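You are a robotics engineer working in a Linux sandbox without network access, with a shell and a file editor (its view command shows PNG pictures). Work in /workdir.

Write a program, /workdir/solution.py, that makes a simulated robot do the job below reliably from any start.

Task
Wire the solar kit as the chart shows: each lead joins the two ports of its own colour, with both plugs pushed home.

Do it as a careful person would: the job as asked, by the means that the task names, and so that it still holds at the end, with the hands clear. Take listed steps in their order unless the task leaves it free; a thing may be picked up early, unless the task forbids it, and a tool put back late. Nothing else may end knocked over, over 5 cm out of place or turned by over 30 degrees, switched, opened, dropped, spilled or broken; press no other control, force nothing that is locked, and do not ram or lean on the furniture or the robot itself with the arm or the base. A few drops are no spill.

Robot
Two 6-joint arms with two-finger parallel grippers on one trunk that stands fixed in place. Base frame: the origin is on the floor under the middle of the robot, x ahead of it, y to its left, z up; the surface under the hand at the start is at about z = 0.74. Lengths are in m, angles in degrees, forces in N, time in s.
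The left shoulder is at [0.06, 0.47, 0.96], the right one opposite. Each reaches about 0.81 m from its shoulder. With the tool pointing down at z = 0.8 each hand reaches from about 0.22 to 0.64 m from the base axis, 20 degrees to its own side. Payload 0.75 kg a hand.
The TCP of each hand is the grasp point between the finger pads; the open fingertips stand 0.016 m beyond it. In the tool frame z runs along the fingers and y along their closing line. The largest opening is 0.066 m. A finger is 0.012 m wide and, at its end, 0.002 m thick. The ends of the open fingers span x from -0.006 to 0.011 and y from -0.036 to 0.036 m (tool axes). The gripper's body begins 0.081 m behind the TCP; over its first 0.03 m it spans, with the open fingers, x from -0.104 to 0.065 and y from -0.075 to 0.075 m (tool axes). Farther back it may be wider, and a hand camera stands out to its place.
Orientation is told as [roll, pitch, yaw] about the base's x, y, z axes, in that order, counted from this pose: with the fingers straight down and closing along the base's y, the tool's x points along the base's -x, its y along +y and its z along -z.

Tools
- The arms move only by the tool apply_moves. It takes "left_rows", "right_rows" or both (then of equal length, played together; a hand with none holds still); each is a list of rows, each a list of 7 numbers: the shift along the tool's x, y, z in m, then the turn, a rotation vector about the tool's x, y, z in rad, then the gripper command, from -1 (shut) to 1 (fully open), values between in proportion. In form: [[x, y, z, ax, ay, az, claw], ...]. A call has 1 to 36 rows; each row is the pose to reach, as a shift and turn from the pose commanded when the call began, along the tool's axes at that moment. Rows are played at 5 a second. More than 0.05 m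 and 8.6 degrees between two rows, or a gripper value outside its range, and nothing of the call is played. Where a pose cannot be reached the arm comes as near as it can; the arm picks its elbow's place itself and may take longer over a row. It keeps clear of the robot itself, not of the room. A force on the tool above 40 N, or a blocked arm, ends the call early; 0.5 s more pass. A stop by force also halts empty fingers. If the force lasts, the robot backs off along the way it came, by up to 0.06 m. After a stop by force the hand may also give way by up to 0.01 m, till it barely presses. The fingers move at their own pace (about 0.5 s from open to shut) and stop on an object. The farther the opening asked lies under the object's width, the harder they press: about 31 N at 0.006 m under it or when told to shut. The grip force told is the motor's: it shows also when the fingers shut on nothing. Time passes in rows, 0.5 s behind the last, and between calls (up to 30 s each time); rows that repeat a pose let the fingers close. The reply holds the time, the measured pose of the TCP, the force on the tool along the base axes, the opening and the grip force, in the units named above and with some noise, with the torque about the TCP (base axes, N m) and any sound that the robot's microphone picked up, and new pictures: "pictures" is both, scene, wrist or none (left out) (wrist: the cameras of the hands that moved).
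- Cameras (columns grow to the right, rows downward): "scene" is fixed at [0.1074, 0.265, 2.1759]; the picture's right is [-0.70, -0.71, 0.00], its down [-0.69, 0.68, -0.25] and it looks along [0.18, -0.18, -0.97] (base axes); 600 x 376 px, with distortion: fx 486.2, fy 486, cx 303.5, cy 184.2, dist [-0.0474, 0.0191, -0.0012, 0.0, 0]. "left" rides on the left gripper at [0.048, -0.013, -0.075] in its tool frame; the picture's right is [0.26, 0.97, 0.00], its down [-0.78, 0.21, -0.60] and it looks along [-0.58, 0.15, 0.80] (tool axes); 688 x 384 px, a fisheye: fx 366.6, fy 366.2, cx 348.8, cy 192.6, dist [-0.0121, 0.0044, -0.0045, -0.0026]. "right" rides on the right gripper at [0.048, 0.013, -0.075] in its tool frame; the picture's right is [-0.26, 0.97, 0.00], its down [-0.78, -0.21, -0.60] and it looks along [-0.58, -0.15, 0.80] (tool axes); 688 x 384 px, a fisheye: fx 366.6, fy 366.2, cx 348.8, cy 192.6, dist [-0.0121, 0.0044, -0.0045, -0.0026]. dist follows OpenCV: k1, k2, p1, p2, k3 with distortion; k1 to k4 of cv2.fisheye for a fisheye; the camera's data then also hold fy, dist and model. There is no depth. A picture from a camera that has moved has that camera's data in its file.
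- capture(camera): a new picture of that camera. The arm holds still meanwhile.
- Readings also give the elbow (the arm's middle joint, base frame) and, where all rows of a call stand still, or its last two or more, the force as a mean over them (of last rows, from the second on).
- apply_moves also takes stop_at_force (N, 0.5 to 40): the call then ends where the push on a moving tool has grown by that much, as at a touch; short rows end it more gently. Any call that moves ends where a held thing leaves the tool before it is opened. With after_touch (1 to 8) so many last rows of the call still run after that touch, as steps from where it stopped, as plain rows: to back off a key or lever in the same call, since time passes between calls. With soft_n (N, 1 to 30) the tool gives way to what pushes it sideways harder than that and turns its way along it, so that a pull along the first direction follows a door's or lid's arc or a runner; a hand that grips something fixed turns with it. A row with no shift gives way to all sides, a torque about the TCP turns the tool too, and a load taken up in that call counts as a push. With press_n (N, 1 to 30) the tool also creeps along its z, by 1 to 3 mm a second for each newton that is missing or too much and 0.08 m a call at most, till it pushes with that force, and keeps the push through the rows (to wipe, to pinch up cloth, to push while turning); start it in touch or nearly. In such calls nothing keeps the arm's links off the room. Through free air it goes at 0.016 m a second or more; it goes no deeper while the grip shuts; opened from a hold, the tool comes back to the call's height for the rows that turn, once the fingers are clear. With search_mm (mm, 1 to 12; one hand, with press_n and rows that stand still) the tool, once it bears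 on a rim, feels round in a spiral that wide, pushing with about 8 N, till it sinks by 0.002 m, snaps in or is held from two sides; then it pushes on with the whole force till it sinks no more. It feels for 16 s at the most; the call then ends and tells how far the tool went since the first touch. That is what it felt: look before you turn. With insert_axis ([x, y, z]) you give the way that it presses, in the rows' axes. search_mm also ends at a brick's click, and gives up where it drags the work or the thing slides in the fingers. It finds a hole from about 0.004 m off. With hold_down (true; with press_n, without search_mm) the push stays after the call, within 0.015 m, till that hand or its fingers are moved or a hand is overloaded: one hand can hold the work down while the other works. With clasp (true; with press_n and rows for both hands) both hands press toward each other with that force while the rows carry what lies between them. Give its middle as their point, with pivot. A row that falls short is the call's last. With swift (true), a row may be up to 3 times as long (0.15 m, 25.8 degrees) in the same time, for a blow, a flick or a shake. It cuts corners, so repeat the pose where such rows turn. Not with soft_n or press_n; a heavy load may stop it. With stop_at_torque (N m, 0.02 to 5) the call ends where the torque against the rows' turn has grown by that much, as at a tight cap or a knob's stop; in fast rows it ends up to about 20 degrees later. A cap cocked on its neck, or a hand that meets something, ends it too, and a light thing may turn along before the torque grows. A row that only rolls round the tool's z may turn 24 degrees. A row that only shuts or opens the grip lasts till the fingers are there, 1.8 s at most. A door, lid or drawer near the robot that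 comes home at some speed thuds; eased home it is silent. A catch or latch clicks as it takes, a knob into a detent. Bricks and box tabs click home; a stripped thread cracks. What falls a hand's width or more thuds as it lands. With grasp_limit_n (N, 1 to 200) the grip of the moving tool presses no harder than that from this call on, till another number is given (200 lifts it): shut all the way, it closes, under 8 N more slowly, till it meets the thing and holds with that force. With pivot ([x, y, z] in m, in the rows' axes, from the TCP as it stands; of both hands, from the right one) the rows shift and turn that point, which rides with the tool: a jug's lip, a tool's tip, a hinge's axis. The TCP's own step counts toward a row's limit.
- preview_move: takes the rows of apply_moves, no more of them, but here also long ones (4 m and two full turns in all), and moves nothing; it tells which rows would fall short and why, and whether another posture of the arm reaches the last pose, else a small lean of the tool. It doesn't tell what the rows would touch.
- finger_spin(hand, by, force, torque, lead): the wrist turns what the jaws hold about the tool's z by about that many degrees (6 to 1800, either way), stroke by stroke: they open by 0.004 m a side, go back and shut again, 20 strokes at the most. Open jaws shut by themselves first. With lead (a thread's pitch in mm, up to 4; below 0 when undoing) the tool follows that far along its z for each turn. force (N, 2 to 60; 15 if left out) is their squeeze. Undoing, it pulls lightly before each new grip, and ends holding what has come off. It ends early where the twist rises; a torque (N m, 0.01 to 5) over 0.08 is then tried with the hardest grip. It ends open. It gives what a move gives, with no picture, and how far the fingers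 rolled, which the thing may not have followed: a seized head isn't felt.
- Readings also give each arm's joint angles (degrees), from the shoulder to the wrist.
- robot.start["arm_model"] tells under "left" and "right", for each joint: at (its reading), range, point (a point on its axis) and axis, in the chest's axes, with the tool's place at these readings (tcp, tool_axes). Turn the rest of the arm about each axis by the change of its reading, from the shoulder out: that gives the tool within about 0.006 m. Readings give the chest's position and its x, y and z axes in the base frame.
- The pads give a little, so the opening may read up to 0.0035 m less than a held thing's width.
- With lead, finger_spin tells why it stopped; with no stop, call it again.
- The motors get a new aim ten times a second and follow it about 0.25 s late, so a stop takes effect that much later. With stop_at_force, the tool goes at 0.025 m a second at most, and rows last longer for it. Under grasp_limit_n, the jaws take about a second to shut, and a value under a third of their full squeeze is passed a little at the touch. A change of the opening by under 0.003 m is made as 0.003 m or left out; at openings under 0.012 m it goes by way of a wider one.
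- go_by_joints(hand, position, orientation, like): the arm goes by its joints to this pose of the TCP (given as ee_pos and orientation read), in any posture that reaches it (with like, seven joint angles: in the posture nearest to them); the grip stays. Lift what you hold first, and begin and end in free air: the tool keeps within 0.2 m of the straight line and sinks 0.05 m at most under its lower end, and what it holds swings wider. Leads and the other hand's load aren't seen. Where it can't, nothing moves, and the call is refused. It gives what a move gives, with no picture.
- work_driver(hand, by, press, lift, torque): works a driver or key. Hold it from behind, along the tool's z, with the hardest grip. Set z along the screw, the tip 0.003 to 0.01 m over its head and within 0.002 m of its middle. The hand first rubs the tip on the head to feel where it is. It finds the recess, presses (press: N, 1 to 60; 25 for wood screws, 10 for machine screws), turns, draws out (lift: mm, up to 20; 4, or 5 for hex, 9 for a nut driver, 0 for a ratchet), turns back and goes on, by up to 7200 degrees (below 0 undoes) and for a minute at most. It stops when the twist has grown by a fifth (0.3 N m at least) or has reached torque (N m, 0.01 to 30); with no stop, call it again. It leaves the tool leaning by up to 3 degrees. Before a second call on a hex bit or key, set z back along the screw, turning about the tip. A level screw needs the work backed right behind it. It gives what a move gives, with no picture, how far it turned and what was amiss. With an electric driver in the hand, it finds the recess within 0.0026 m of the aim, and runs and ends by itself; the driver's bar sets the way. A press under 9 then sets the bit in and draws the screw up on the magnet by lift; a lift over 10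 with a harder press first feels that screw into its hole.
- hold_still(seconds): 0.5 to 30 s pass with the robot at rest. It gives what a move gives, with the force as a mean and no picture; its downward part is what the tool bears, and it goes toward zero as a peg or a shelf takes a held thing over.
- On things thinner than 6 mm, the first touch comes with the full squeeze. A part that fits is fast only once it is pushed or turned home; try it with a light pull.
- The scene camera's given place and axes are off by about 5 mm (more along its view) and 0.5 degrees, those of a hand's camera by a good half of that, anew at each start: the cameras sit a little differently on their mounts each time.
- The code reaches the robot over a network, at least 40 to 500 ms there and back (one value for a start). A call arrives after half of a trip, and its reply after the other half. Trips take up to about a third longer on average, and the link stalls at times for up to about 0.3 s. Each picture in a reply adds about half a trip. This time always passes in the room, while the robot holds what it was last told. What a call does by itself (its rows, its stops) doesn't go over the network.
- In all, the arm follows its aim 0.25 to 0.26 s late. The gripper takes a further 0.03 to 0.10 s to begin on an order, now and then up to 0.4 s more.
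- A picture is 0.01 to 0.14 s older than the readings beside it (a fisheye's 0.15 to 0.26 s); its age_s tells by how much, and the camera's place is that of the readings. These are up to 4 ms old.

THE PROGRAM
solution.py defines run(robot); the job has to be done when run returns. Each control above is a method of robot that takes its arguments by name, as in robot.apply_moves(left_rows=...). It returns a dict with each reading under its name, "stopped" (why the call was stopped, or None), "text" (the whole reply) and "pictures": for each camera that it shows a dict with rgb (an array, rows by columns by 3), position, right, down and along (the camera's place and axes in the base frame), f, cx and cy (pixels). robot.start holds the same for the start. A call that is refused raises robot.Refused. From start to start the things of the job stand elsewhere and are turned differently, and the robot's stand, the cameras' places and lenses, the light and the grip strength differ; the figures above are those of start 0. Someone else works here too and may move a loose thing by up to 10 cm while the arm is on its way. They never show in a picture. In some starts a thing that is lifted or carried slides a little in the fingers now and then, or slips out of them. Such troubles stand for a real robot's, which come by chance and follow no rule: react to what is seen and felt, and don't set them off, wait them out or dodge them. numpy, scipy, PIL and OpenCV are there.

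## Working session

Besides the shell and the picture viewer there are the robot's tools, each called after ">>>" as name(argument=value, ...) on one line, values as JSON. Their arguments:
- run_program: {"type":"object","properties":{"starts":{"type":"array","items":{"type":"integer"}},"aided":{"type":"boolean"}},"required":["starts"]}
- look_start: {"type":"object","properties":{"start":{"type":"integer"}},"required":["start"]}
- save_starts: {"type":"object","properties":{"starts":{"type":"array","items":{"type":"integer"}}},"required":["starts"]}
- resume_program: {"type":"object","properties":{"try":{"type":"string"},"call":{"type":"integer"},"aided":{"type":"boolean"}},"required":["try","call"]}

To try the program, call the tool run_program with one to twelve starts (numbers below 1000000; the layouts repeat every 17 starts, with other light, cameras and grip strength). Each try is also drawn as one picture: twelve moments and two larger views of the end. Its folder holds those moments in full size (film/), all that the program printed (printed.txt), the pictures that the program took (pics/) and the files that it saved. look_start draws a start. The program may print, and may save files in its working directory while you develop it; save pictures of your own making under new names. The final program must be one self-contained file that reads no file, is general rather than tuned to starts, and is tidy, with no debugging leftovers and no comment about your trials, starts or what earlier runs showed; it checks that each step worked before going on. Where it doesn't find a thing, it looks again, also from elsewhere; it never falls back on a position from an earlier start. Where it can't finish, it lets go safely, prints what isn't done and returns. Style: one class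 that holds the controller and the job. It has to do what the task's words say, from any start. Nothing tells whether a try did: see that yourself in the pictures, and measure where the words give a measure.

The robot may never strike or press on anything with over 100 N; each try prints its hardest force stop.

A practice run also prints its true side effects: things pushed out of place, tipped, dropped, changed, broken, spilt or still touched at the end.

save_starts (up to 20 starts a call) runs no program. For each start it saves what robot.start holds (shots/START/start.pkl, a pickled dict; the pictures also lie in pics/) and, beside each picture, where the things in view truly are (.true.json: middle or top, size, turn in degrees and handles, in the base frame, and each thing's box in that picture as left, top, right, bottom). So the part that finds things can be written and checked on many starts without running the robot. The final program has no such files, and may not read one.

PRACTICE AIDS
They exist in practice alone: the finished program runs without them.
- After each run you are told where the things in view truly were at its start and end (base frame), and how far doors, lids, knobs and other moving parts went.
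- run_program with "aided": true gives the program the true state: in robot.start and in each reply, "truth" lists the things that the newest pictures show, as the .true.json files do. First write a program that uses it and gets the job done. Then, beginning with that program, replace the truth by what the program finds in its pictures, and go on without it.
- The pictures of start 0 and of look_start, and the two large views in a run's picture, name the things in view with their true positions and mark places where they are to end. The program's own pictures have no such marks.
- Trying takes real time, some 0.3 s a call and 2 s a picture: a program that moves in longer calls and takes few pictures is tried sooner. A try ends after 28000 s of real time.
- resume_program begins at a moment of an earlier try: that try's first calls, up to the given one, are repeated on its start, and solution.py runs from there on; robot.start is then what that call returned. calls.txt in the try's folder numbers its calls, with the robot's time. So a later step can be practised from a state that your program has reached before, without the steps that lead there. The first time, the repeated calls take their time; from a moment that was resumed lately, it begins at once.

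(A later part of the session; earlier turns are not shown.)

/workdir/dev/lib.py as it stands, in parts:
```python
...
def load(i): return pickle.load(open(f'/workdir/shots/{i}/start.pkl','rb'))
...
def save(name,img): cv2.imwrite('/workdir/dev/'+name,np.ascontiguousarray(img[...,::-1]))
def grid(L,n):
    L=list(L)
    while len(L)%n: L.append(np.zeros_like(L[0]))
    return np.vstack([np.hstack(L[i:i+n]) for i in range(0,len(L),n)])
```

View /workdir/dev/o.png

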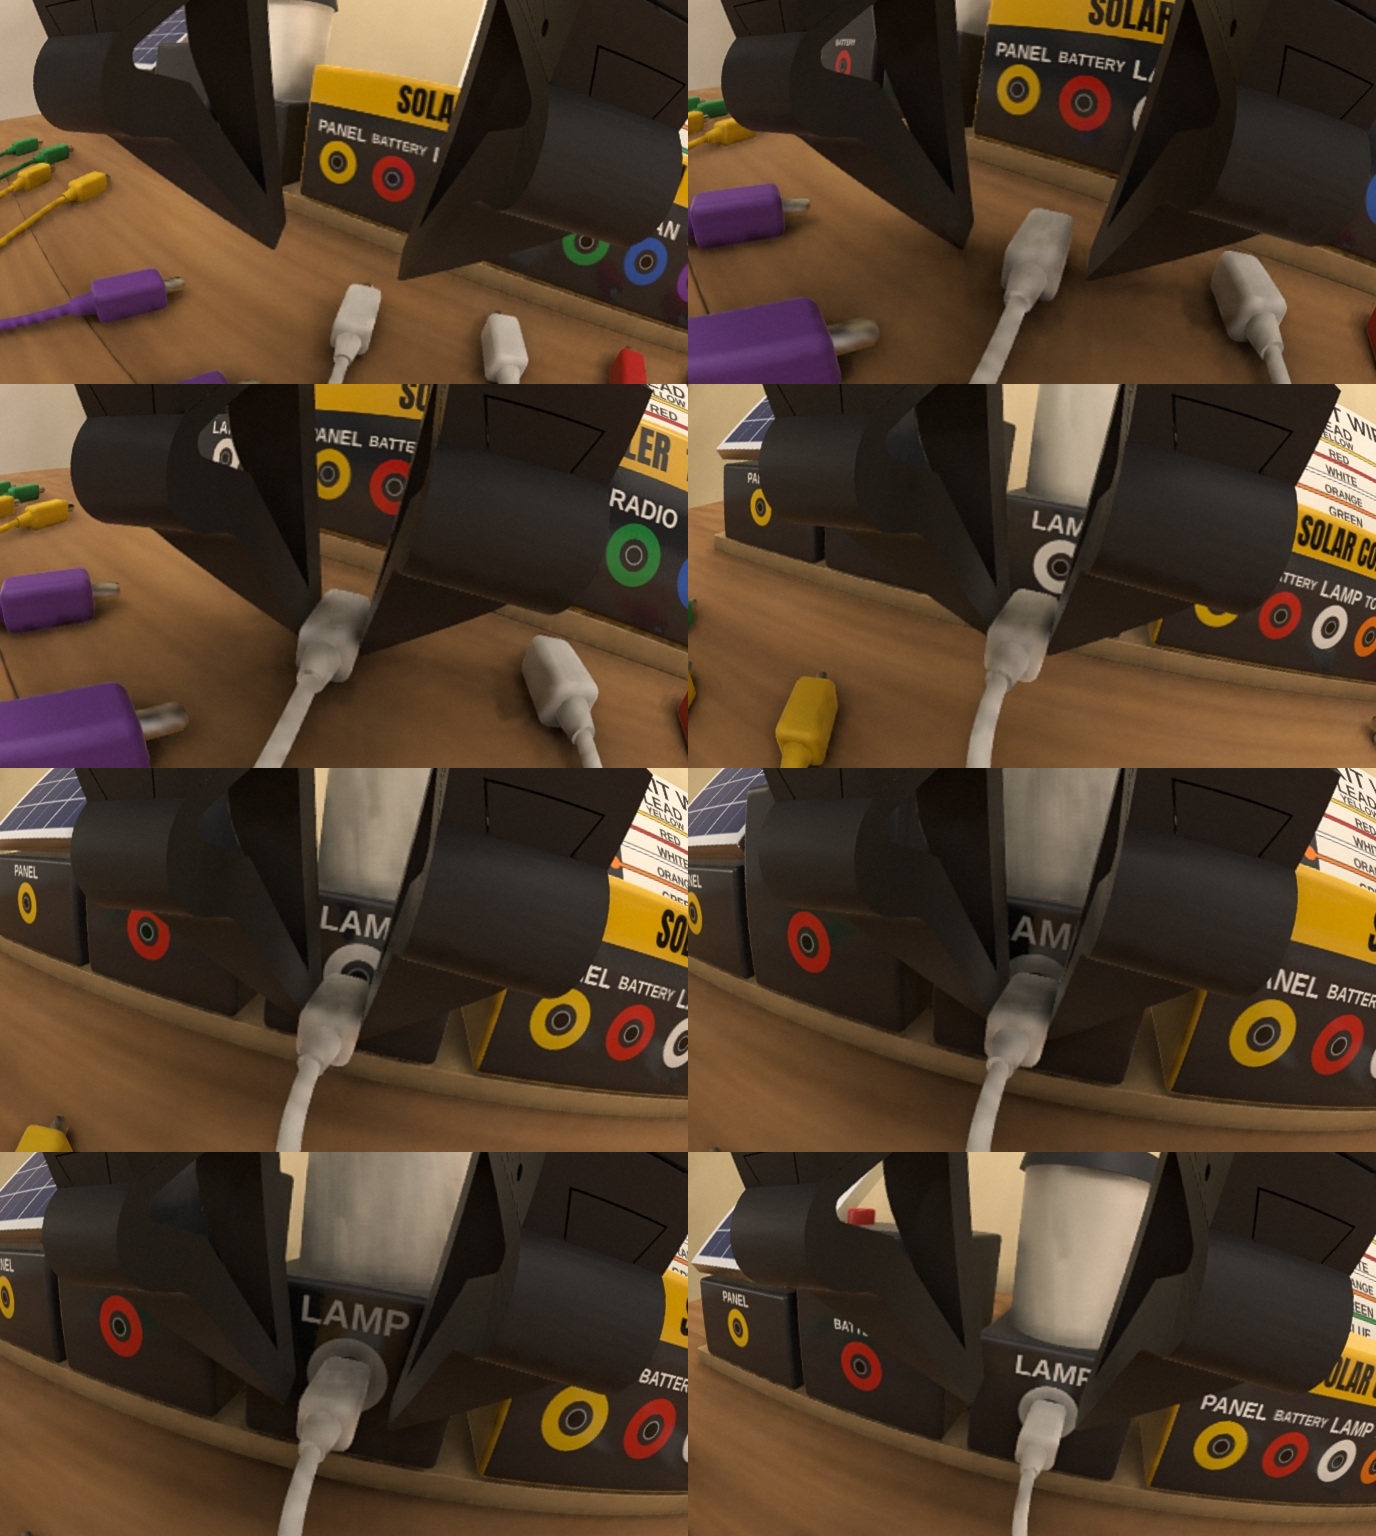

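>>> save_starts(starts=[17,18,19,20,21,22,23,24,25,26,27,28,29,30,31,32,33,34,35,36])

```text
shots/17: start.pkl, pics/000_scene.true.json, pics/000_right.true.json, pics/000_left.true.json
shots/18: start.pkl, pics/000_scene.true.json, pics/000_right.true.json, pics/000_left.true.json
shots/19: start.pkl, pics/000_scene.true.json, pics/000_right.true.json, pics/000_left.true.json
shots/20: start.pkl, pics/000_scene.true.json, pics/000_right.true.json, pics/000_left.true.json
shots/21: start.pkl, pics/000_scene.true.json, pics/000_right.true.json, pics/000_left.true.json
shots/22: start.pkl, pics/000_scene.true.json, pics/000_right.true.json, pics/000_left.true.json
shots/23: start.pkl, pics/000_scene.true.json, pics/000_right.true.json, pics/000_left.true.json
shots/24: start.pkl, pics/000_scene.true.json, pics/000_right.true.json, pics/000_left.true.json
shots/25: start.pkl, pics/000_scene.true.json, pics/000_right.true.json, pics/000_left.true.json
shots/26: start.pkl, pics/000_scene.true.json, pics/000_right.true.json, pics/000_left.true.json
shots/27: start.pkl, pics/000_scene.true.json, pics/000_right.true.json, pics/000_left.true.json
shots/28: start.pkl, pics/000_scene.true.json, pics/000_right.true.json, pics/000_left.true.json
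shots/29: start.pkl, pics/000_scene.true.json, pics/000_right.true.json, pics/000_left.true.json
shots/30: start.pkl, pics/000_scene.true.json, pics/000_right.true.json, pics/000_left.true.json
shots/31: start.pkl, pics/000_scene.true.json, pics/000_right.true.json, pics/000_left.true.json
shots/32: start.pkl, pics/000_scene.true.json, pics/000_right.true.json, pics/000_left.true.json
shots/33: start.pkl, pics/000_scene.true.json, pics/000_right.true.json, pics/000_left.true.json
shots/34: start.pkl, pics/000_scene.true.json, pics/000_right.true.json, pics/000_left.true.json
shots/35: start.pkl, pics/000_scene.true.json, pics/000_right.true.json, pics/000_left.true.json
shots/36: start.pkl, pics/000_scene.true.json, pics/000_right.true.json, pics/000_left.true.json
```

```bash
cd /workdir/dev && python3 -c "
from lib import *
L=[]
for i in range(37):
    s=load(i)
    for h in ('left','right'):
        im=s['pictures'][h]['rgb']; L.append(cv2.resize(im[:200,170:570],None,fx=0.42,fy=0.42,interpolation=cv2.INTER_AREA))
save('o.png',grid(L,8))
"
```

```text
(no output)
```

View /workdir/dev/o.png

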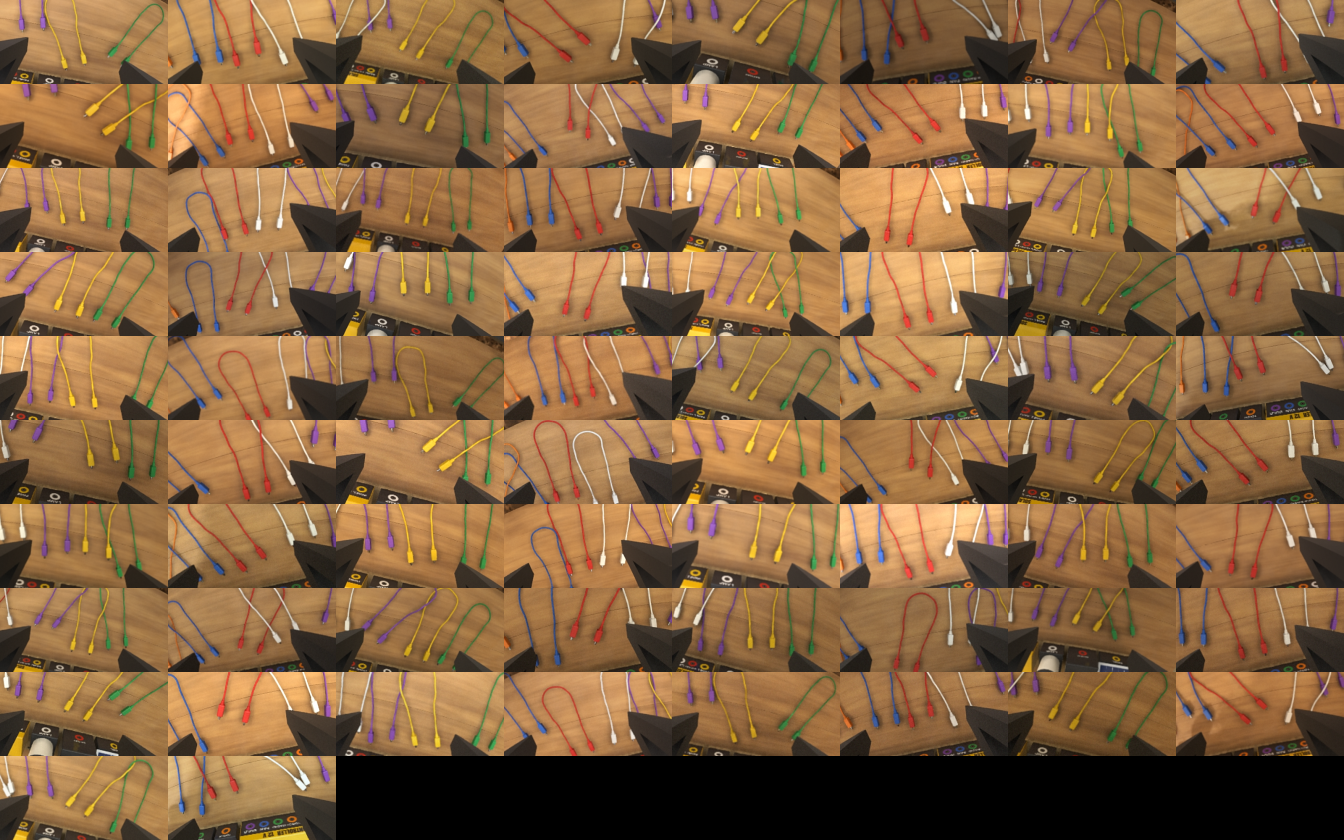

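```bash
cd /workdir && ls -la . src dev runs && cat src/a_head.py
```

```text
.:
total 56
drwxr-xr-x  8 agent agent  4096 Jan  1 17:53 .
drwxr-xr-x 22 root  root   4096 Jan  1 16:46 ..
drwxr-xr-x  2 agent agent  4096 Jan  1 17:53 dev
drwxr-xr-x  2 agent agent  4096 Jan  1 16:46 pics
drwxr-xr-x  6 agent agent  4096 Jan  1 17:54 runs
drwxr-xr-x 39 agent agent  4096 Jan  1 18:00 shots
-rw-r--r--  1 agent agent 23277 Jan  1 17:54 solution.py
drwxr-xr-x  2 agent agent  4096 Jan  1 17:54 src
drwxr-xr-x  3 agent agent  4096 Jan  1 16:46 start0

dev:
total 122216
drwxr-xr-x 2 agent agent     4096 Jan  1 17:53 .
drwxr-xr-x 8 agent agent     4096 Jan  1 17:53 ..
-rw-r--r-- 1 agent agent     5201 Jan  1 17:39 ba.py
-rw-r--r-- 1 agent agent 55944074 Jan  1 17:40 ba_003_start3.pkl
-rw-r--r-- 1 agent agent     1915 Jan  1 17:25 base.py
-rw-r--r-- 1 agent agent     3092 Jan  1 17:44 base2.py
-rw-r--r-- 1 agent agent     1537 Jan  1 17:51 cal3.py
-rw-r--r-- 1 agent agent      389 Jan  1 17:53 err3.pkl
-rw-r--r-- 1 agent agent     2330 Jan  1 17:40 errfit.py
-rw-r--r-- 1 agent agent      619 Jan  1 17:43 fric.py
-rw-r--r-- 1 agent agent     2001 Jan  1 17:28 kin.py
-rw-r--r-- 1 agent agent     2401 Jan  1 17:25 lib.py
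-rw-r--r-- 1 agent agent  2203014 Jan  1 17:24 m0.png
-rw-r--r-- 1 agent agent  2140205 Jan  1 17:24 m1.png
-rw-r--r-- 1 agent agent  1825861 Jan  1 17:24 m2.png
-rw-r--r-- 1 agent agent     8333 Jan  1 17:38 mask.png
-rw-r--r-- 1 agent agent      862 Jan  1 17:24 montage.py
-rw-r--r-- 1 agent agent  1759700 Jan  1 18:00 o.png
-rw-r--r-- 1 agent agent  1362530 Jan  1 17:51 o2.png
-rw-r--r-- 1 agent agent     1627 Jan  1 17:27 rings.py
-rw-r--r-- 1 agent agent  1191725 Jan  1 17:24 s0_left.png
-rw-r--r-- 1 agent agent  1134878 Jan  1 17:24 s0_right.png
-rw-r--r-- 1 agent agent  1216447 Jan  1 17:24 s0_scene.png
-rw-r--r-- 1 agent agent     2020 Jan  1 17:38 sfm.py
-rw-r--r-- 1 agent agent 56254363 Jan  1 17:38 sfm_003_start3.pkl
-rw-r--r-- 1 agent agent    18808 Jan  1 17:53 sol.py
-rw-r--r-- 1 agent agent      881 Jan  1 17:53 t_cal.py
-rw-r--r-- 1 agent agent      446 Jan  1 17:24 truth.py

runs:
total 24
drwxr-xr-x 6 agent agent 4096 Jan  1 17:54 .
drwxr-xr-x 8 agent agent 4096 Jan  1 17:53 ..
drwxr-xr-x 4 agent agent 4096 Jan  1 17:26 002_start3
drwxr-xr-x 4 agent agent 4096 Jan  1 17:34 003_start3
drwxr-xr-x 4 agent agent 4096 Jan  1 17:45 004_start3
drwxr-xr-x 4 agent agent 4096 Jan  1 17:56 005_start3

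src:
total 40
drwxr-xr-x 2 agent agent 4096 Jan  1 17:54 .
drwxr-xr-x 8 agent agent 4096 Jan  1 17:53 ..
-rw-r--r-- 1 agent agent 9629 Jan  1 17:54 a_head.py
-rw-r--r-- 1 agent agent 9509 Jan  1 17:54 b_robot.py
-rw-r--r-- 1 agent agent 4139 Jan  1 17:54 x_exp.py
"""Wire the solar kit: each lead joins the two ports of its own colour.

The hand cameras and the joints are calibrated on the ports' rings. Each plug is then found
on the table, gripped by its sides, measured in the fingers, pushed home and looked at again.
"""
from types import SimpleNamespace as Record

import cv2
import numpy as np
from scipy import ndimage
from scipy.optimize import least_squares
from scipy.spatial.transform import Rotation

HANDS = ("left", "right")
SIDE = {"left": 1, "right": -1}
JOINTS = [0, 1, 3, 4, 5, 6]
FINGERS_DOWN = np.diag([-1.0, 1.0, -1.0, 1.0])
FULL_OPENING = 0.066

# The kit's parts (m). A plug's frame lies in the middle of its body, with x toward the pin.
TABLE = 0.74
PORT_HEIGHT = 0.044
RING_RADIUS = 0.0127
BODY_LENGTH, BODY_WIDTH = 0.030, 0.014
PIN_LENGTH, SLEEVE_LENGTH = 0.008, 0.012
COLOURS = {
    "yellow": (175, 132, 14), "red": (146, 33, 20), "white": (185, 175, 160),
    "orange": (178, 84, 18), "green": (45, 106, 48), "blue": (43, 68, 124),
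    "purple": (97, 52, 110),
}


# ---------------------------------------------------------------- geometry

def frame(position=(0, 0, 0), turn=(0, 0, 0)):
    """Pose from a position and a rotation vector."""
    pose = np.eye(4)
    pose[:3, :3] = cv2.Rodrigues(np.array(turn, float))[0]
    pose[:3, 3] = position
    return pose


def turned(roll=0.0, pitch=0.0, yaw=0.0, at=(0, 0, 0)):
    """Pose from angles in degrees about the fixed x, y and z axes."""
    return frame(at, Rotation.from_euler("xyz", [roll, pitch, yaw], degrees=True).as_rotvec())


def inverse(pose):
    back = np.eye(4)
    back[:3, :3] = pose[:3, :3].T
    back[:3, 3] = -pose[:3, :3].T @ pose[:3, 3]
    return back


def carried(pose, points):
    return np.asarray(points) @ pose[:3, :3].T + pose[:3, 3]


def gap(goal, pose):
    """Shift and rotation vector, in the base's axes, that take pose to goal."""
    turn = Rotation.from_matrix(goal[:3, :3] @ pose[:3, :3].T).as_rotvec()
    return np.r_[goal[:3, 3] - pose[:3, 3], turn]


def nudged(pose, step):
    """The pose after a shift, or a shift and a turn, in the base's axes."""
    moved = pose.copy()
    moved[:3, 3] += step[:3]
    if len(step) > 3:
        moved[:3, :3] = frame(turn=step[3:])[:3, :3] @ pose[:3, :3]
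    return moved


def unit(vectors):
    return vectors / np.linalg.norm(vectors, axis=-1, keepdims=True)


def heading(pose):
    return np.degrees(np.arctan2(pose[1, 0], pose[0, 0]))


def hand_pose(position, lean, yaw=0.0, roll=0.0):
    """Tool pose with the fingers leaning forward from straight down by lean degrees."""
    return turned(roll, 0, yaw, position) @ turned(pitch=-lean) @ FINGERS_DOWN


# ---------------------------------------------------------------- arms

def read_arm(model, chest):
    tool = np.eye(4)
    tool[:3, :3] = Rotation.from_matrix(np.array(model["tool_axes"]).T).as_matrix()
    tool[:3, 3] = np.add(model["tcp"], chest)
    return Record(at=np.radians(model["at"])[JOINTS], range=np.radians(model["range"])[JOINTS],
                  points=np.array(model["point"])[JOINTS] + chest,
                  axes=unit(np.array(model["axis"])[JOINTS]), tool=tool)


def links(arm, angles):
    """How each link has moved from the model's posture; angles may be a stack of postures."""
    change = np.asarray(angles) - arm.at
    moved, chain = np.eye(4), []
    for index, (axis, point) in enumerate(zip(arm.axes, arm.points)):
        cross = np.cross(np.eye(3), axis)
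        angle = change[..., index, None, None]
        joint = np.tile(np.eye(4), change.shape[:-1] + (1, 1))
        joint[..., :3, :3] += np.sin(angle) * cross + (1 - np.cos(angle)) * (cross @ cross)
        joint[..., :3, 3] = point - joint[..., :3, :3] @ point
        moved = moved @ joint
        chain.append(moved)
    return chain


def tool_at(arm, angles):
    return links(arm, angles)[-1] @ arm.tool


def solve_joints(arm, goal, seed):
    """Joint angles for a tool pose, with the wrist bent its usual way; None out of reach."""
    angles = np.array(seed, float)
    for _ in range(40):
        chain = np.array(links(arm, angles))
        tool = chain[-1] @ arm.tool
        error = gap(goal, tool)
        if np.linalg.norm(error) < 2e-5:
            if angles[4] < 0:
                angles[3:] = angles[3] + np.pi, -angles[4], angles[5] + np.pi
            return (angles + np.pi) % (2 * np.pi) - np.pi
        axes = np.einsum("nij,nj->ni", chain[:, :3, :3], arm.axes)
        points = np.einsum("nij,nj->ni", chain[:, :3, :3], arm.points) + chain[:, :3, 3]
        jacobian = np.vstack([np.cross(axes, tool[:3, 3] - points).T, axes.T])
        step = jacobian.T @ np.linalg.solve(jacobian @ jacobian.T + 1e-5 * np.eye(6), error)
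        angles += step / max(1.0, np.abs(step).max() / 0.4)
        angles[2] = max(angles[2], np.radians(15))
    return None


def joint_margin(arm, angles):
    """Degrees left to the nearest joint stop, stretched elbow or straight wrist."""
    if angles is None:
        return -np.inf
    stops = np.minimum(angles - arm.range[:, 0], arm.range[:, 1] - angles).min()
    return np.degrees(min(stops, angles[2] - np.radians(25), angles[4] - np.radians(5)))


# ---------------------------------------------------------------- pictures

def project(view, points):
    """Pixels of base-frame points in a hand camera's fisheye picture."""
    local = (np.asarray(points) - view.pose[:3, 3]) @ view.pose[:3, :3]
    radius = np.hypot(local[..., 0], local[..., 1]) + 1e-12
    angle = np.minimum(np.arctan2(radius, local[..., 2]), 1.3)
    bent = angle * np.polyval(view.lens, angle ** 2)
    return local[..., :2] * (bent / radius)[..., None] * view.focal + view.middle


def rays(view, pixels):
    """Base-frame directions of a hand camera's pixels."""
    flat = (np.asarray(pixels, float) - view.middle) / view.focal
    bent = np.linalg.norm(flat, axis=-1, keepdims=True) + 1e-12
    angle = bent
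    for _ in range(6):
        angle = bent / np.polyval(view.lens, angle ** 2)
    return np.concatenate([flat / bent * np.sin(angle), np.cos(angle)], -1) @ view.pose[:3, :3].T


def sample(image, pixels):
    """The image's values at these pixels; zero outside it."""
    grid = np.asarray(pixels, np.float32)
    flat = grid if grid.ndim == 3 else grid.reshape(1, -1, 2)
    values = cv2.remap(image, flat[..., 0], flat[..., 1], cv2.INTER_LINEAR)
    return values.reshape(grid.shape[:-1] + image.shape[2:])


def chroma(rgb):
    """Colour with the brightness taken out."""
    rgb = np.asarray(rgb, np.float32) + 4
    return rgb / rgb.sum(-1, keepdims=True)


def colour_name(rgb):
    """The lead colour nearest in hue, or white where there is little hue."""
    hue, saturation, _ = cv2.cvtColor(np.float32([[rgb, *COLOURS.values()]]), cv2.COLOR_RGB2HSV)[0].T
    if saturation[0] < 0.33 and not 190 < hue[0] < 330:
        return "white"
    apart = np.abs((hue[1:] - hue[0] + 180) % 360 - 180) + 360 * (saturation[1:] < 0.33)
    return list(COLOURS)[apart.argmin()]


def fit_circle(points):
    terms = np.c_[2 * points, np.ones(len(points))]
    *middle, rest = np.linalg.lstsq(terms, (points ** 2).sum(1), rcond=None)[0]
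    radius = np.sqrt(rest + np.dot(middle, middle))
    return np.array(middle), radius, np.abs(np.linalg.norm(points - middle, axis=1) - radius)


def find_rings(view, face):
    """Whole port rings in a picture. The ports lie in the yz plane of the pose face."""
    axes, eye = face[:3, :3], view.pose[:3, 3]
    light = cv2.GaussianBlur(view.rgb.max(2), (0, 0), 0.7)
    angles = np.linspace(0, 2 * np.pi, 48, endpoint=False)
    spokes = np.c_[np.cos(angles), np.sin(angles)]
    scale = np.linspace(0.72, 1.3, 40)

    def toward(flat):
        return np.concatenate([np.ones(flat.shape[:-1] + (1,)), flat], -1) @ axes.T

    rings = []
    for level in np.geomspace(45, 190, 10):
        outlines, tree = cv2.findContours((light > level).astype(np.uint8), cv2.RETR_CCOMP,
                                          cv2.CHAIN_APPROX_NONE)
        for outline, (_, _, hole, parent) in zip(outlines, tree[0] if outlines else []):
            if parent >= 0 or hole < 0 or not 40 < len(outline) < 500:
                continue
            ahead = rays(view, outline[:, 0]) @ axes
            if ahead[:, 0].min() < 0.45:
                continue
            middle, radius, error = fit_circle(ahead[:, 1:] / ahead[:, :1])
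            if error.mean() > 0.06 * radius or any(
                    np.linalg.norm(middle - ring.flat) < radius for ring in rings):
                continue
            for _ in range(2):
                flat = middle + radius * scale[None, :, None] * spokes[:, None]
                colours = sample(view.rgb, project(view, eye + toward(flat)))
                colour = np.median(colours[:, :4], (0, 1))
                profile = colours[..., colour.argmax()]
                half = (profile[:, :4].mean(1) + profile[:, -12:].min(1)) / 2
                edge = [np.interp(-h, np.maximum.accumulate(-p), scale)
                        for h, p in zip(half, profile)]
                middle, radius, error = fit_circle(middle + radius * np.c_[edge] * spokes)
            hub = sample(light, project(view, eye + toward(middle + 0.4 * radius * spokes)))
            if error.max() < 0.07 * radius and np.median(hub) < 0.75 * colour.max():
                rings.append(Record(flat=middle, rgb=colour, ray=unit(toward(middle)),
                                    place=eye + toward(middle) * RING_RADIUS / radius))
    return rings


class Trouble(Exception):
    """A step did not work."""


MOST_LAG = np.array([0.02, 0.02, 0.02, 0.05, 0.05, 0.05])
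```

```bash
cd /workdir && cat src/b_robot.py && cat src/x_exp.py && cat dev/lib.py
```

```text
class SolarKitWiring:
    """Controller for both arms, and the job."""

    def __init__(self, robot):
        self.robot = robot
        self.reading = robot.start
        chest = np.array(robot.start["chest position"])
        self.arm = {hand: read_arm(robot.start["arm_model"][hand], chest) for hand in HANDS}
        self.errors = {hand: np.zeros(12) for hand in HANDS}
        self.aim = {hand: self.read_pose(hand) for hand in HANDS}
        self.goal = dict(self.aim)
        self.lag = {hand: np.zeros(6) for hand in HANDS}
        self.opening = {hand: FULL_OPENING for hand in HANDS}
        self.face = np.eye(4)
        self.ports = []
        self.sightings = []

    # ------------------------------------------------------------ where the hands are

    def joints(self, hand):
        return np.radians(self.reading[hand + "_joint angles"])[JOINTS]

    def read_pose(self, hand):
        angles, place = self.reading[hand + "_orientation"], self.reading[hand + "_ee_pos"]
        return turned(*angles, at=place) @ FINGERS_DOWN

    def correction(self, hand, angles, errors=None):
        """The motion from a hand's pose as the motors read it to its true pose."""
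        offsets = (self.errors[hand] if errors is None else errors)[:6]
        arm = self.arm[hand]
        return links(arm, angles + offsets)[-1] @ np.linalg.inv(links(arm, angles)[-1])

    def pose(self, hand):
        return self.correction(hand, self.joints(hand)) @ self.read_pose(hand)

    def posture(self, hand, pose):
        """True joint angles for a true tool pose, or None."""
        return solve_joints(self.arm[hand], pose, np.radians([35, 25, 105, 0, 45, 30]))

    def margin(self, hand, pose):
        angles = self.posture(hand, pose)
        read = None if angles is None else angles - self.errors[hand][:6]
        return joint_margin(self.arm[hand], read)

    # ------------------------------------------------------------ moving

    def path(self, hand, goals, pace):
        """Commands along straight lines through the goals, turning by the wrist's own joints."""
        arm, offsets = self.arm[hand], self.errors[hand][:6]
        pose = self.aim[hand]
        angles = solve_joints(arm, pose, self.joints(hand))
        angles = self.joints(hand) if angles is None else angles
        commands = []
        for goal in goals:
            end = self.posture(hand, goal)
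            if end is None:
                raise Trouble(f"the {hand} hand cannot reach {np.round(goal[:3, 3], 3)}")
            end = end - offsets
            target = nudged(inverse(self.correction(hand, end)) @ goal, self.lag[hand])
            step = gap(target, pose)
            count = int(1 + max(np.linalg.norm(step[:3]) / pace, np.abs(end - angles).max() / 0.14,
                                np.linalg.norm(step[3:]) / 0.09))
            first, last = gap(pose, tool_at(arm, angles)), gap(target, tool_at(arm, end))
            for share in np.arange(1, count + 1) / count:
                between = nudged(tool_at(arm, angles + share * (end - angles)),
                                 first + share * (last - first))
                between[:3, 3] = pose[:3, 3] + share * step[:3]
                commands.append(between)
            pose, angles = target, end
        return commands

    def play(self, commands, **options):
        """One call of apply_moves. Tells whether all of its rows were played."""
        rows = {}
        for hand, poses in commands.items():
            claw = float(np.clip(2 * self.opening[hand] / FULL_OPENING - 1, -1, 1))
            steps = [gap(inverse(self.aim[hand]) @ pose, np.eye(4)) for pose in poses]
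            rows[hand + "_rows"] = [step.tolist() + [claw] for step in steps]
        self.reading = self.robot.apply_moves(**rows, **options)
        text = self.reading["text"]
        whole = not self.reading["stopped"] and "out of reach" not in text
        for hand, poses in commands.items():
            self.aim[hand] = poses[-1] if whole else self.read_pose(hand)
        return whole

    def move(self, goals, pace=0.035, rest=0, **options):
        """Take the hands through their lists of true poses. Tells whether they got through."""
        commands = {hand: self.path(hand, poses, pace) or [self.aim[hand]]
                    for hand, poses in goals.items()}
        count = max(map(len, commands.values())) + rest
        for hand, poses in commands.items():
            poses += poses[-1:] * (count - len(poses))
            self.goal[hand] = goals[hand][-1] if goals[hand] else self.goal[hand]
        for first in range(0, count, 36):
            if not self.play({hand: poses[first:first + 36] for hand, poses in commands.items()},
                             **options):
                return False
        return True

    def settle(self, hand):
        """Learn how far the arm rests from its goal, so that the next move makes up for it."""
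        miss = gap(self.goal[hand], self.pose(hand))
        self.lag[hand] = np.clip(self.lag[hand] + miss, -MOST_LAG, MOST_LAG)
        return miss

    def set_fingers(self, hand, opening):
        self.opening[hand] = opening
        self.move({hand: []}, rest=2)

    # ------------------------------------------------------------ looking and calibrating

    def look(self, hand):
        """A new picture of a hand's camera; whole rings in it refine the calibration."""
        self.reading = {**self.reading, **self.robot.capture(camera=hand)}
        return self.take_in(hand, self.reading["pictures"][hand])

    def take_in(self, hand, picture):
        read = np.eye(4)
        axes = np.array([picture["right"], picture["down"], picture["along"]]).T
        read[:3, :3], read[:3, 3] = Rotation.from_matrix(axes).as_matrix(), picture["position"]
        view = Record(hand=hand, rgb=np.asarray(picture["rgb"], np.float32), read=read,
                      joints=self.joints(hand), lens=np.r_[np.flip(picture["dist"]), 1.0],
                      focal=np.array([picture["f"], picture["fy"]]),
                      middle=np.array([picture["cx"], picture["cy"]]))
        view.pose = self.camera(hand, view.joints, read, self.errors[hand])
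        if self.note_rings(view):
            self.calibrate()
            view.pose = self.camera(hand, view.joints, read, self.errors[hand])
        return view

    def camera(self, hand, angles, read, errors):
        return self.correction(hand, angles, errors) @ read @ frame(errors[6:9], errors[9:])

    def note_rings(self, view):
        """Match the rings in a picture with the ports, adding ports not seen before."""
        count = len(self.sightings)
        for ring in find_rings(view, self.face):
            depth, along, height = carried(inverse(self.face), ring.place)
            known = len(self.sightings) > 20
            if abs(ring.place[2] - TABLE - PORT_HEIGHT) > 0.035 or ring.place[0] > 0.7 or (
                    known and np.hypot(depth, height) > 0.025):
                continue
            colour = colour_name(ring.rgb)
            same = [port for port in self.ports
                    if port.colour == colour and abs(port.along - along) < 0.06]
            if not same:
                same = [Record(colour=colour, along=along, index=len(self.ports), seen=0)]
                self.ports += same
            same[0].seen += 1
            self.sightings.append(Record(
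                hand=view.hand, joints=view.joints, read=view.read, port=same[0].index,
                colour=colour, rgb=ring.rgb, ray=ring.ray @ view.pose[:3, :3],
                range=np.linalg.norm(ring.place - view.pose[:3, 3])))
        return len(self.sightings) > count

    def calibrate(self):
        """Fit joint offsets, camera mounts and the row of ports to all sightings of rings."""
        spread = np.r_[np.radians([1.5, 1, 1, 2, 3, 3]), [0.003] * 3, np.radians([0.35] * 3)]
        stacks = {}
        for hand in HANDS:
            seen = [vars(s) for s in self.sightings if s.hand == hand]
            if seen:
                stacks[hand] = Record(**{key: np.array([s[key] for s in seen]) for key in seen[0]})

        def unpack(values):
            errors = dict(zip(HANDS, values[:24].reshape(2, 12)))
            return errors, frame((values[24], 0, values[25]), (0, 0, values[26])), values[27:]

        def misfit(values):
            errors, face, along = unpack(values)
            parts = [(values[25:26] - TABLE - PORT_HEIGHT) / 0.0005, values[26:27] / 0.2]
            parts += [errors[hand] / spread for hand in HANDS]
            for hand, seen in stacks.items():
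                eyes = self.camera(hand, seen.joints, seen.read, errors[hand])
                offset = face[:3, 3] + np.outer(along[seen.port], face[:3, 1]) - eyes[:, :3, 3]
                local = np.einsum("nij,ni->nj", eyes[:, :3, :3], offset)
                parts += [(unit(local) - seen.ray).ravel() / 0.002,
                          (np.linalg.norm(local, axis=1) / seen.range - 1) / 0.03]
            return np.concatenate(parts)

        start = np.r_[self.errors["left"], self.errors["right"], self.face[0, 3] or 0.55,
                      TABLE + PORT_HEIGHT, np.radians(heading(self.face)),
                      [port.along for port in self.ports]]
        fit = least_squares(misfit, start, loss="soft_l1", f_scale=2.0, x_scale=0.01, max_nfev=12)
        self.errors, self.face, along = unpack(fit.x)
        for port, place in zip(self.ports, along):
            port.along = place
        self.fit = fit

    def report(self, tag, hand):
        r=self.reading; m=gap(self.goal[hand],self.pose(hand))
        extra=[l for l in r['text'].split('\n') if not l.startswith(('left_','right_','t:','chest','left joints','right joints'))]
        print(tag,hand[0],'t',r['t'],'P',np.round(self.pose(hand)[:3,3]*1000,1),'miss',np.round(m[:3]*1000,1),np.round(np.degrees(m[3:]),1),'F',r[hand+'_force'],'op',r[hand+'_opening'],r[hand+'_gripper_force'],extra or '')

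    def survey_kit(self):
        stations=[(0.36,0.33,0.92,22,0,0),(0.42,0.40,0.87,20,-20,12),(0.43,0.30,0.84,30,25,-15),(0.42,0.24,0.88,36,-5,20),
                  (0.44,0.16,0.85,38,20,-10),(0.42,0.10,0.84,18,-20,0),(0.45,0.05,0.86,38,0,15)]
        order={'left':[0,1,2,3,4,5,6],'right':[0,6,5,4,3,2,1]}
        for k in range(7):
            goals={}
            for hand in HANDS:
                x,y,z,lean,yaw,roll=stations[order[hand][k]]; s=SIDE[hand]
                goals[hand]=[hand_pose((x,s*y,z),lean,s*yaw,s*roll)]
            self.move(goals,rest=2)
            for hand in HANDS:
                self.report('cal %.0f'%self.margin(hand,goals[hand][0]),hand); self.look(hand)
        print(len(self.sightings),self.face[:3,3],heading(self.face),[(p.colour,round(p.along*1000,1),p.seen) for p in sorted(self.ports,key=lambda p:-p.along)])
        for h in HANDS: e=self.errors[h]; print('    ',np.degrees(e[:6]),e[6:9]*1000,np.degrees(e[9:]))

    def port_pose(self, port):
        return self.face @ frame((0, port.along, 0))

    def trial(self, hand, centre, yaw, port, lean, off, mode):
        plug=turned(yaw=yaw,at=centre)@frame((0.002,0,0)); hold=hand_pose((-0.002,0,0.013),lean)
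        grasp=plug@hold
        self.opening[hand]=0.036
        self.move({hand:[nudged(self.goal[hand],(-0.02,0,0.04)),grasp@frame((0,0,-0.11)),grasp@frame((0,0,-0.05))]},rest=1); self.report('hover %.0f'%self.margin(hand,grasp),hand); self.settle(hand); self.look(hand)
        self.move({hand:[grasp@frame((0,0,-0.018))]},pace=0.015,rest=1); self.report('near',hand); self.settle(hand)
        self.move({hand:[grasp]},pace=0.008,rest=1); self.report('down',hand); self.look(hand)
        self.set_fingers(hand,0); self.report('shut',hand); self.look(hand)
        hold=inverse(plug)@self.pose(hand); hold[1,3]=0; print('hold',hold[:3,3])
        home=self.port_pose(port)@frame((-BODY_LENGTH/2,*off)); at=lambda d: home@frame((-d,0,0))@hand_pose(hold[:3,3],lean)
        self.move({hand:[nudged(grasp,(-0.01,0,0.10)),nudged(at(0.085),(0,0,0.04)),at(0.08),at(0.055)]},rest=1); self.report('standoff %.0f'%self.margin(hand,at(0)),hand); self.settle(hand); self.look(hand)
        for d in (0.032,0.014):
            self.move({hand:[at(d)]},pace=0.008,rest=1); self.report('d %.3f'%d,hand); self.settle(hand)
        self.look(hand)
        if mode=='rows':
            for d in (0.009,0.006,0.003,0,-0.003,-0.006,-0.009,-0.012,-0.015):
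                ok=self.move({hand:[at(d)]},pace=0.003,rest=2); self.report('push %.3f'%d,hand)
                if not ok: break
        else:
            self.goal[hand]=at(0)
            self.play({hand:[self.aim[hand]]*10},press_n=22,search_mm=4,insert_axis=(self.pose(hand)[:3,:3].T@self.face[:3,0]).tolist()); self.report('search',hand)
            self.aim[hand]=self.read_pose(hand)
        self.look(hand)
        self.set_fingers(hand,0.03); self.report('open',hand); self.look(hand)
        self.move({hand:[nudged(at(0.03),(0,0,0.035))]},rest=2); self.report('back',hand); self.look(hand)
        print([ (t['name'],t['centre'],t['yaw'],t['tilt']) for t in self.reading.get('truth',[]) if t['name']==port.colour+' plug'], 'home', home[:3,3])


def run(robot):
    np.set_printoptions(linewidth=200,suppress=True,precision=4)
    w=SolarKitWiring(robot)
    w.survey_kit()
    w.move({'right':[hand_pose((0.36,-0.42,0.92),20)],'left':[hand_pose((0.40,0.1,0.88),30)]})
    P=sorted([p for p in w.ports if p.colour=='white'],key=lambda p:-p.along)
    w.trial('left',(0.461,0.045,0.747),19,P[0],35,(0,0),'rows')
    w.trial('left',(0.479,-0.012,0.747),18,P[1],35,(0,0),'search')
    w.move({'left':[hand_pose((0.36,0.42,0.92),20)]})
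import pickle, json, numpy as np, cv2, os
def load(i): return pickle.load(open(f'/workdir/shots/{i}/start.pkl','rb'))
def loadpic(path):
    p=json.load(open(path.replace('.png','.json')))
    p['rgb']=cv2.imread(path)[...,::-1].copy()
    return p
class Cam:
    def __init__(s,p):
        s.p=np.array(p['position'],float); R=np.array([p['right'],p['down'],p['along']],float).T
        u,_,vt=np.linalg.svd(R); s.R=u@vt
        s.K=np.array([[p['f'],0,p['cx']],[0,p.get('fy',p['f']),p['cy']],[0,0,1]]); s.d=np.array(p['dist'],float); s.fish=p['model']=='fisheye'; s.rgb=p['rgb']
    def projc(s,c):
        c=np.asarray(c,float)
        if s.fish:
            r=np.hypot(c[...,0],c[...,1])+1e-12; t=np.arctan2(r,c[...,2]); t2=t*t
            k=t*(1+t2*(s.d[0]+t2*(s.d[1]+t2*(s.d[2]+t2*s.d[3]))))/r
            x,y=c[...,0]*k,c[...,1]*k
        else:
            a,b=c[...,0]/c[...,2],c[...,1]/c[...,2]; r2=a*a+b*b; k1,k2,p1,p2,k3=s.d
            k=1+r2*(k1+r2*(k2+r2*k3)); x=a*k+2*p1*a*b+p2*(r2+2*a*a); y=b*k+p1*(r2+2*b*b)+2*p2*a*b
        return np.stack([s.K[0,0]*x+s.K[0,2],s.K[1,1]*y+s.K[1,2]],-1)
    def proj(s,P): return s.projc((np.asarray(P,float)-s.p)@s.R)
    def rayc(s,uv):
        uv=np.asarray(uv,float); sh=uv.shape[:-1]; q=uv.reshape(-1,1,2)
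        if s.fish:
            x=(q[:,0,0]-s.K[0,2])/s.K[0,0]; y=(q[:,0,1]-s.K[1,2])/s.K[1,1]; rd=np.hypot(x,y)+1e-12; t=rd.copy()
            for _ in range(8):
                t2=t*t; t=rd/(1+t2*(s.d[0]+t2*(s.d[1]+t2*(s.d[2]+t2*s.d[3]))))
            v=np.stack([x/rd*np.sin(t),y/rd*np.sin(t),np.cos(t)],-1)
        else:
            n=cv2.undistortPoints(q,s.K,s.d)[:,0]; v=np.c_[n,np.ones(len(n))]; v/=np.linalg.norm(v,axis=1)[:,None]
        return v.reshape(sh+(3,))
    def ray(s,uv): return s.rayc(uv)@s.R.T
    def onz(s,uv,z):
        r=s.ray(uv); return s.p+r*((z-s.p[2])/r[...,2])[...,None]
    def ortho(s,z=0.747,x=(0.15,0.75),y=(-0.6,0.6),res=0.001):
        X,Y=np.meshgrid(np.arange(x[1],x[0],-res),np.arange(y[1],y[0],-res),indexing='ij')
        uv=s.proj(np.stack([X,Y,np.full_like(X,z)],-1)).astype(np.float32)
        return cv2.remap(s.rgb,uv[...,0],uv[...,1],cv2.INTER_CUBIC)
def save(name,img): cv2.imwrite('/workdir/dev/'+name,np.ascontiguousarray(img[...,::-1]))
def grid(L,n):
    L=list(L)
    while len(L)%n: L.append(np.zeros_like(L[0]))
    return np.vstack([np.hstack(L[i:i+n]) for i in range(0,len(L),n)])
```

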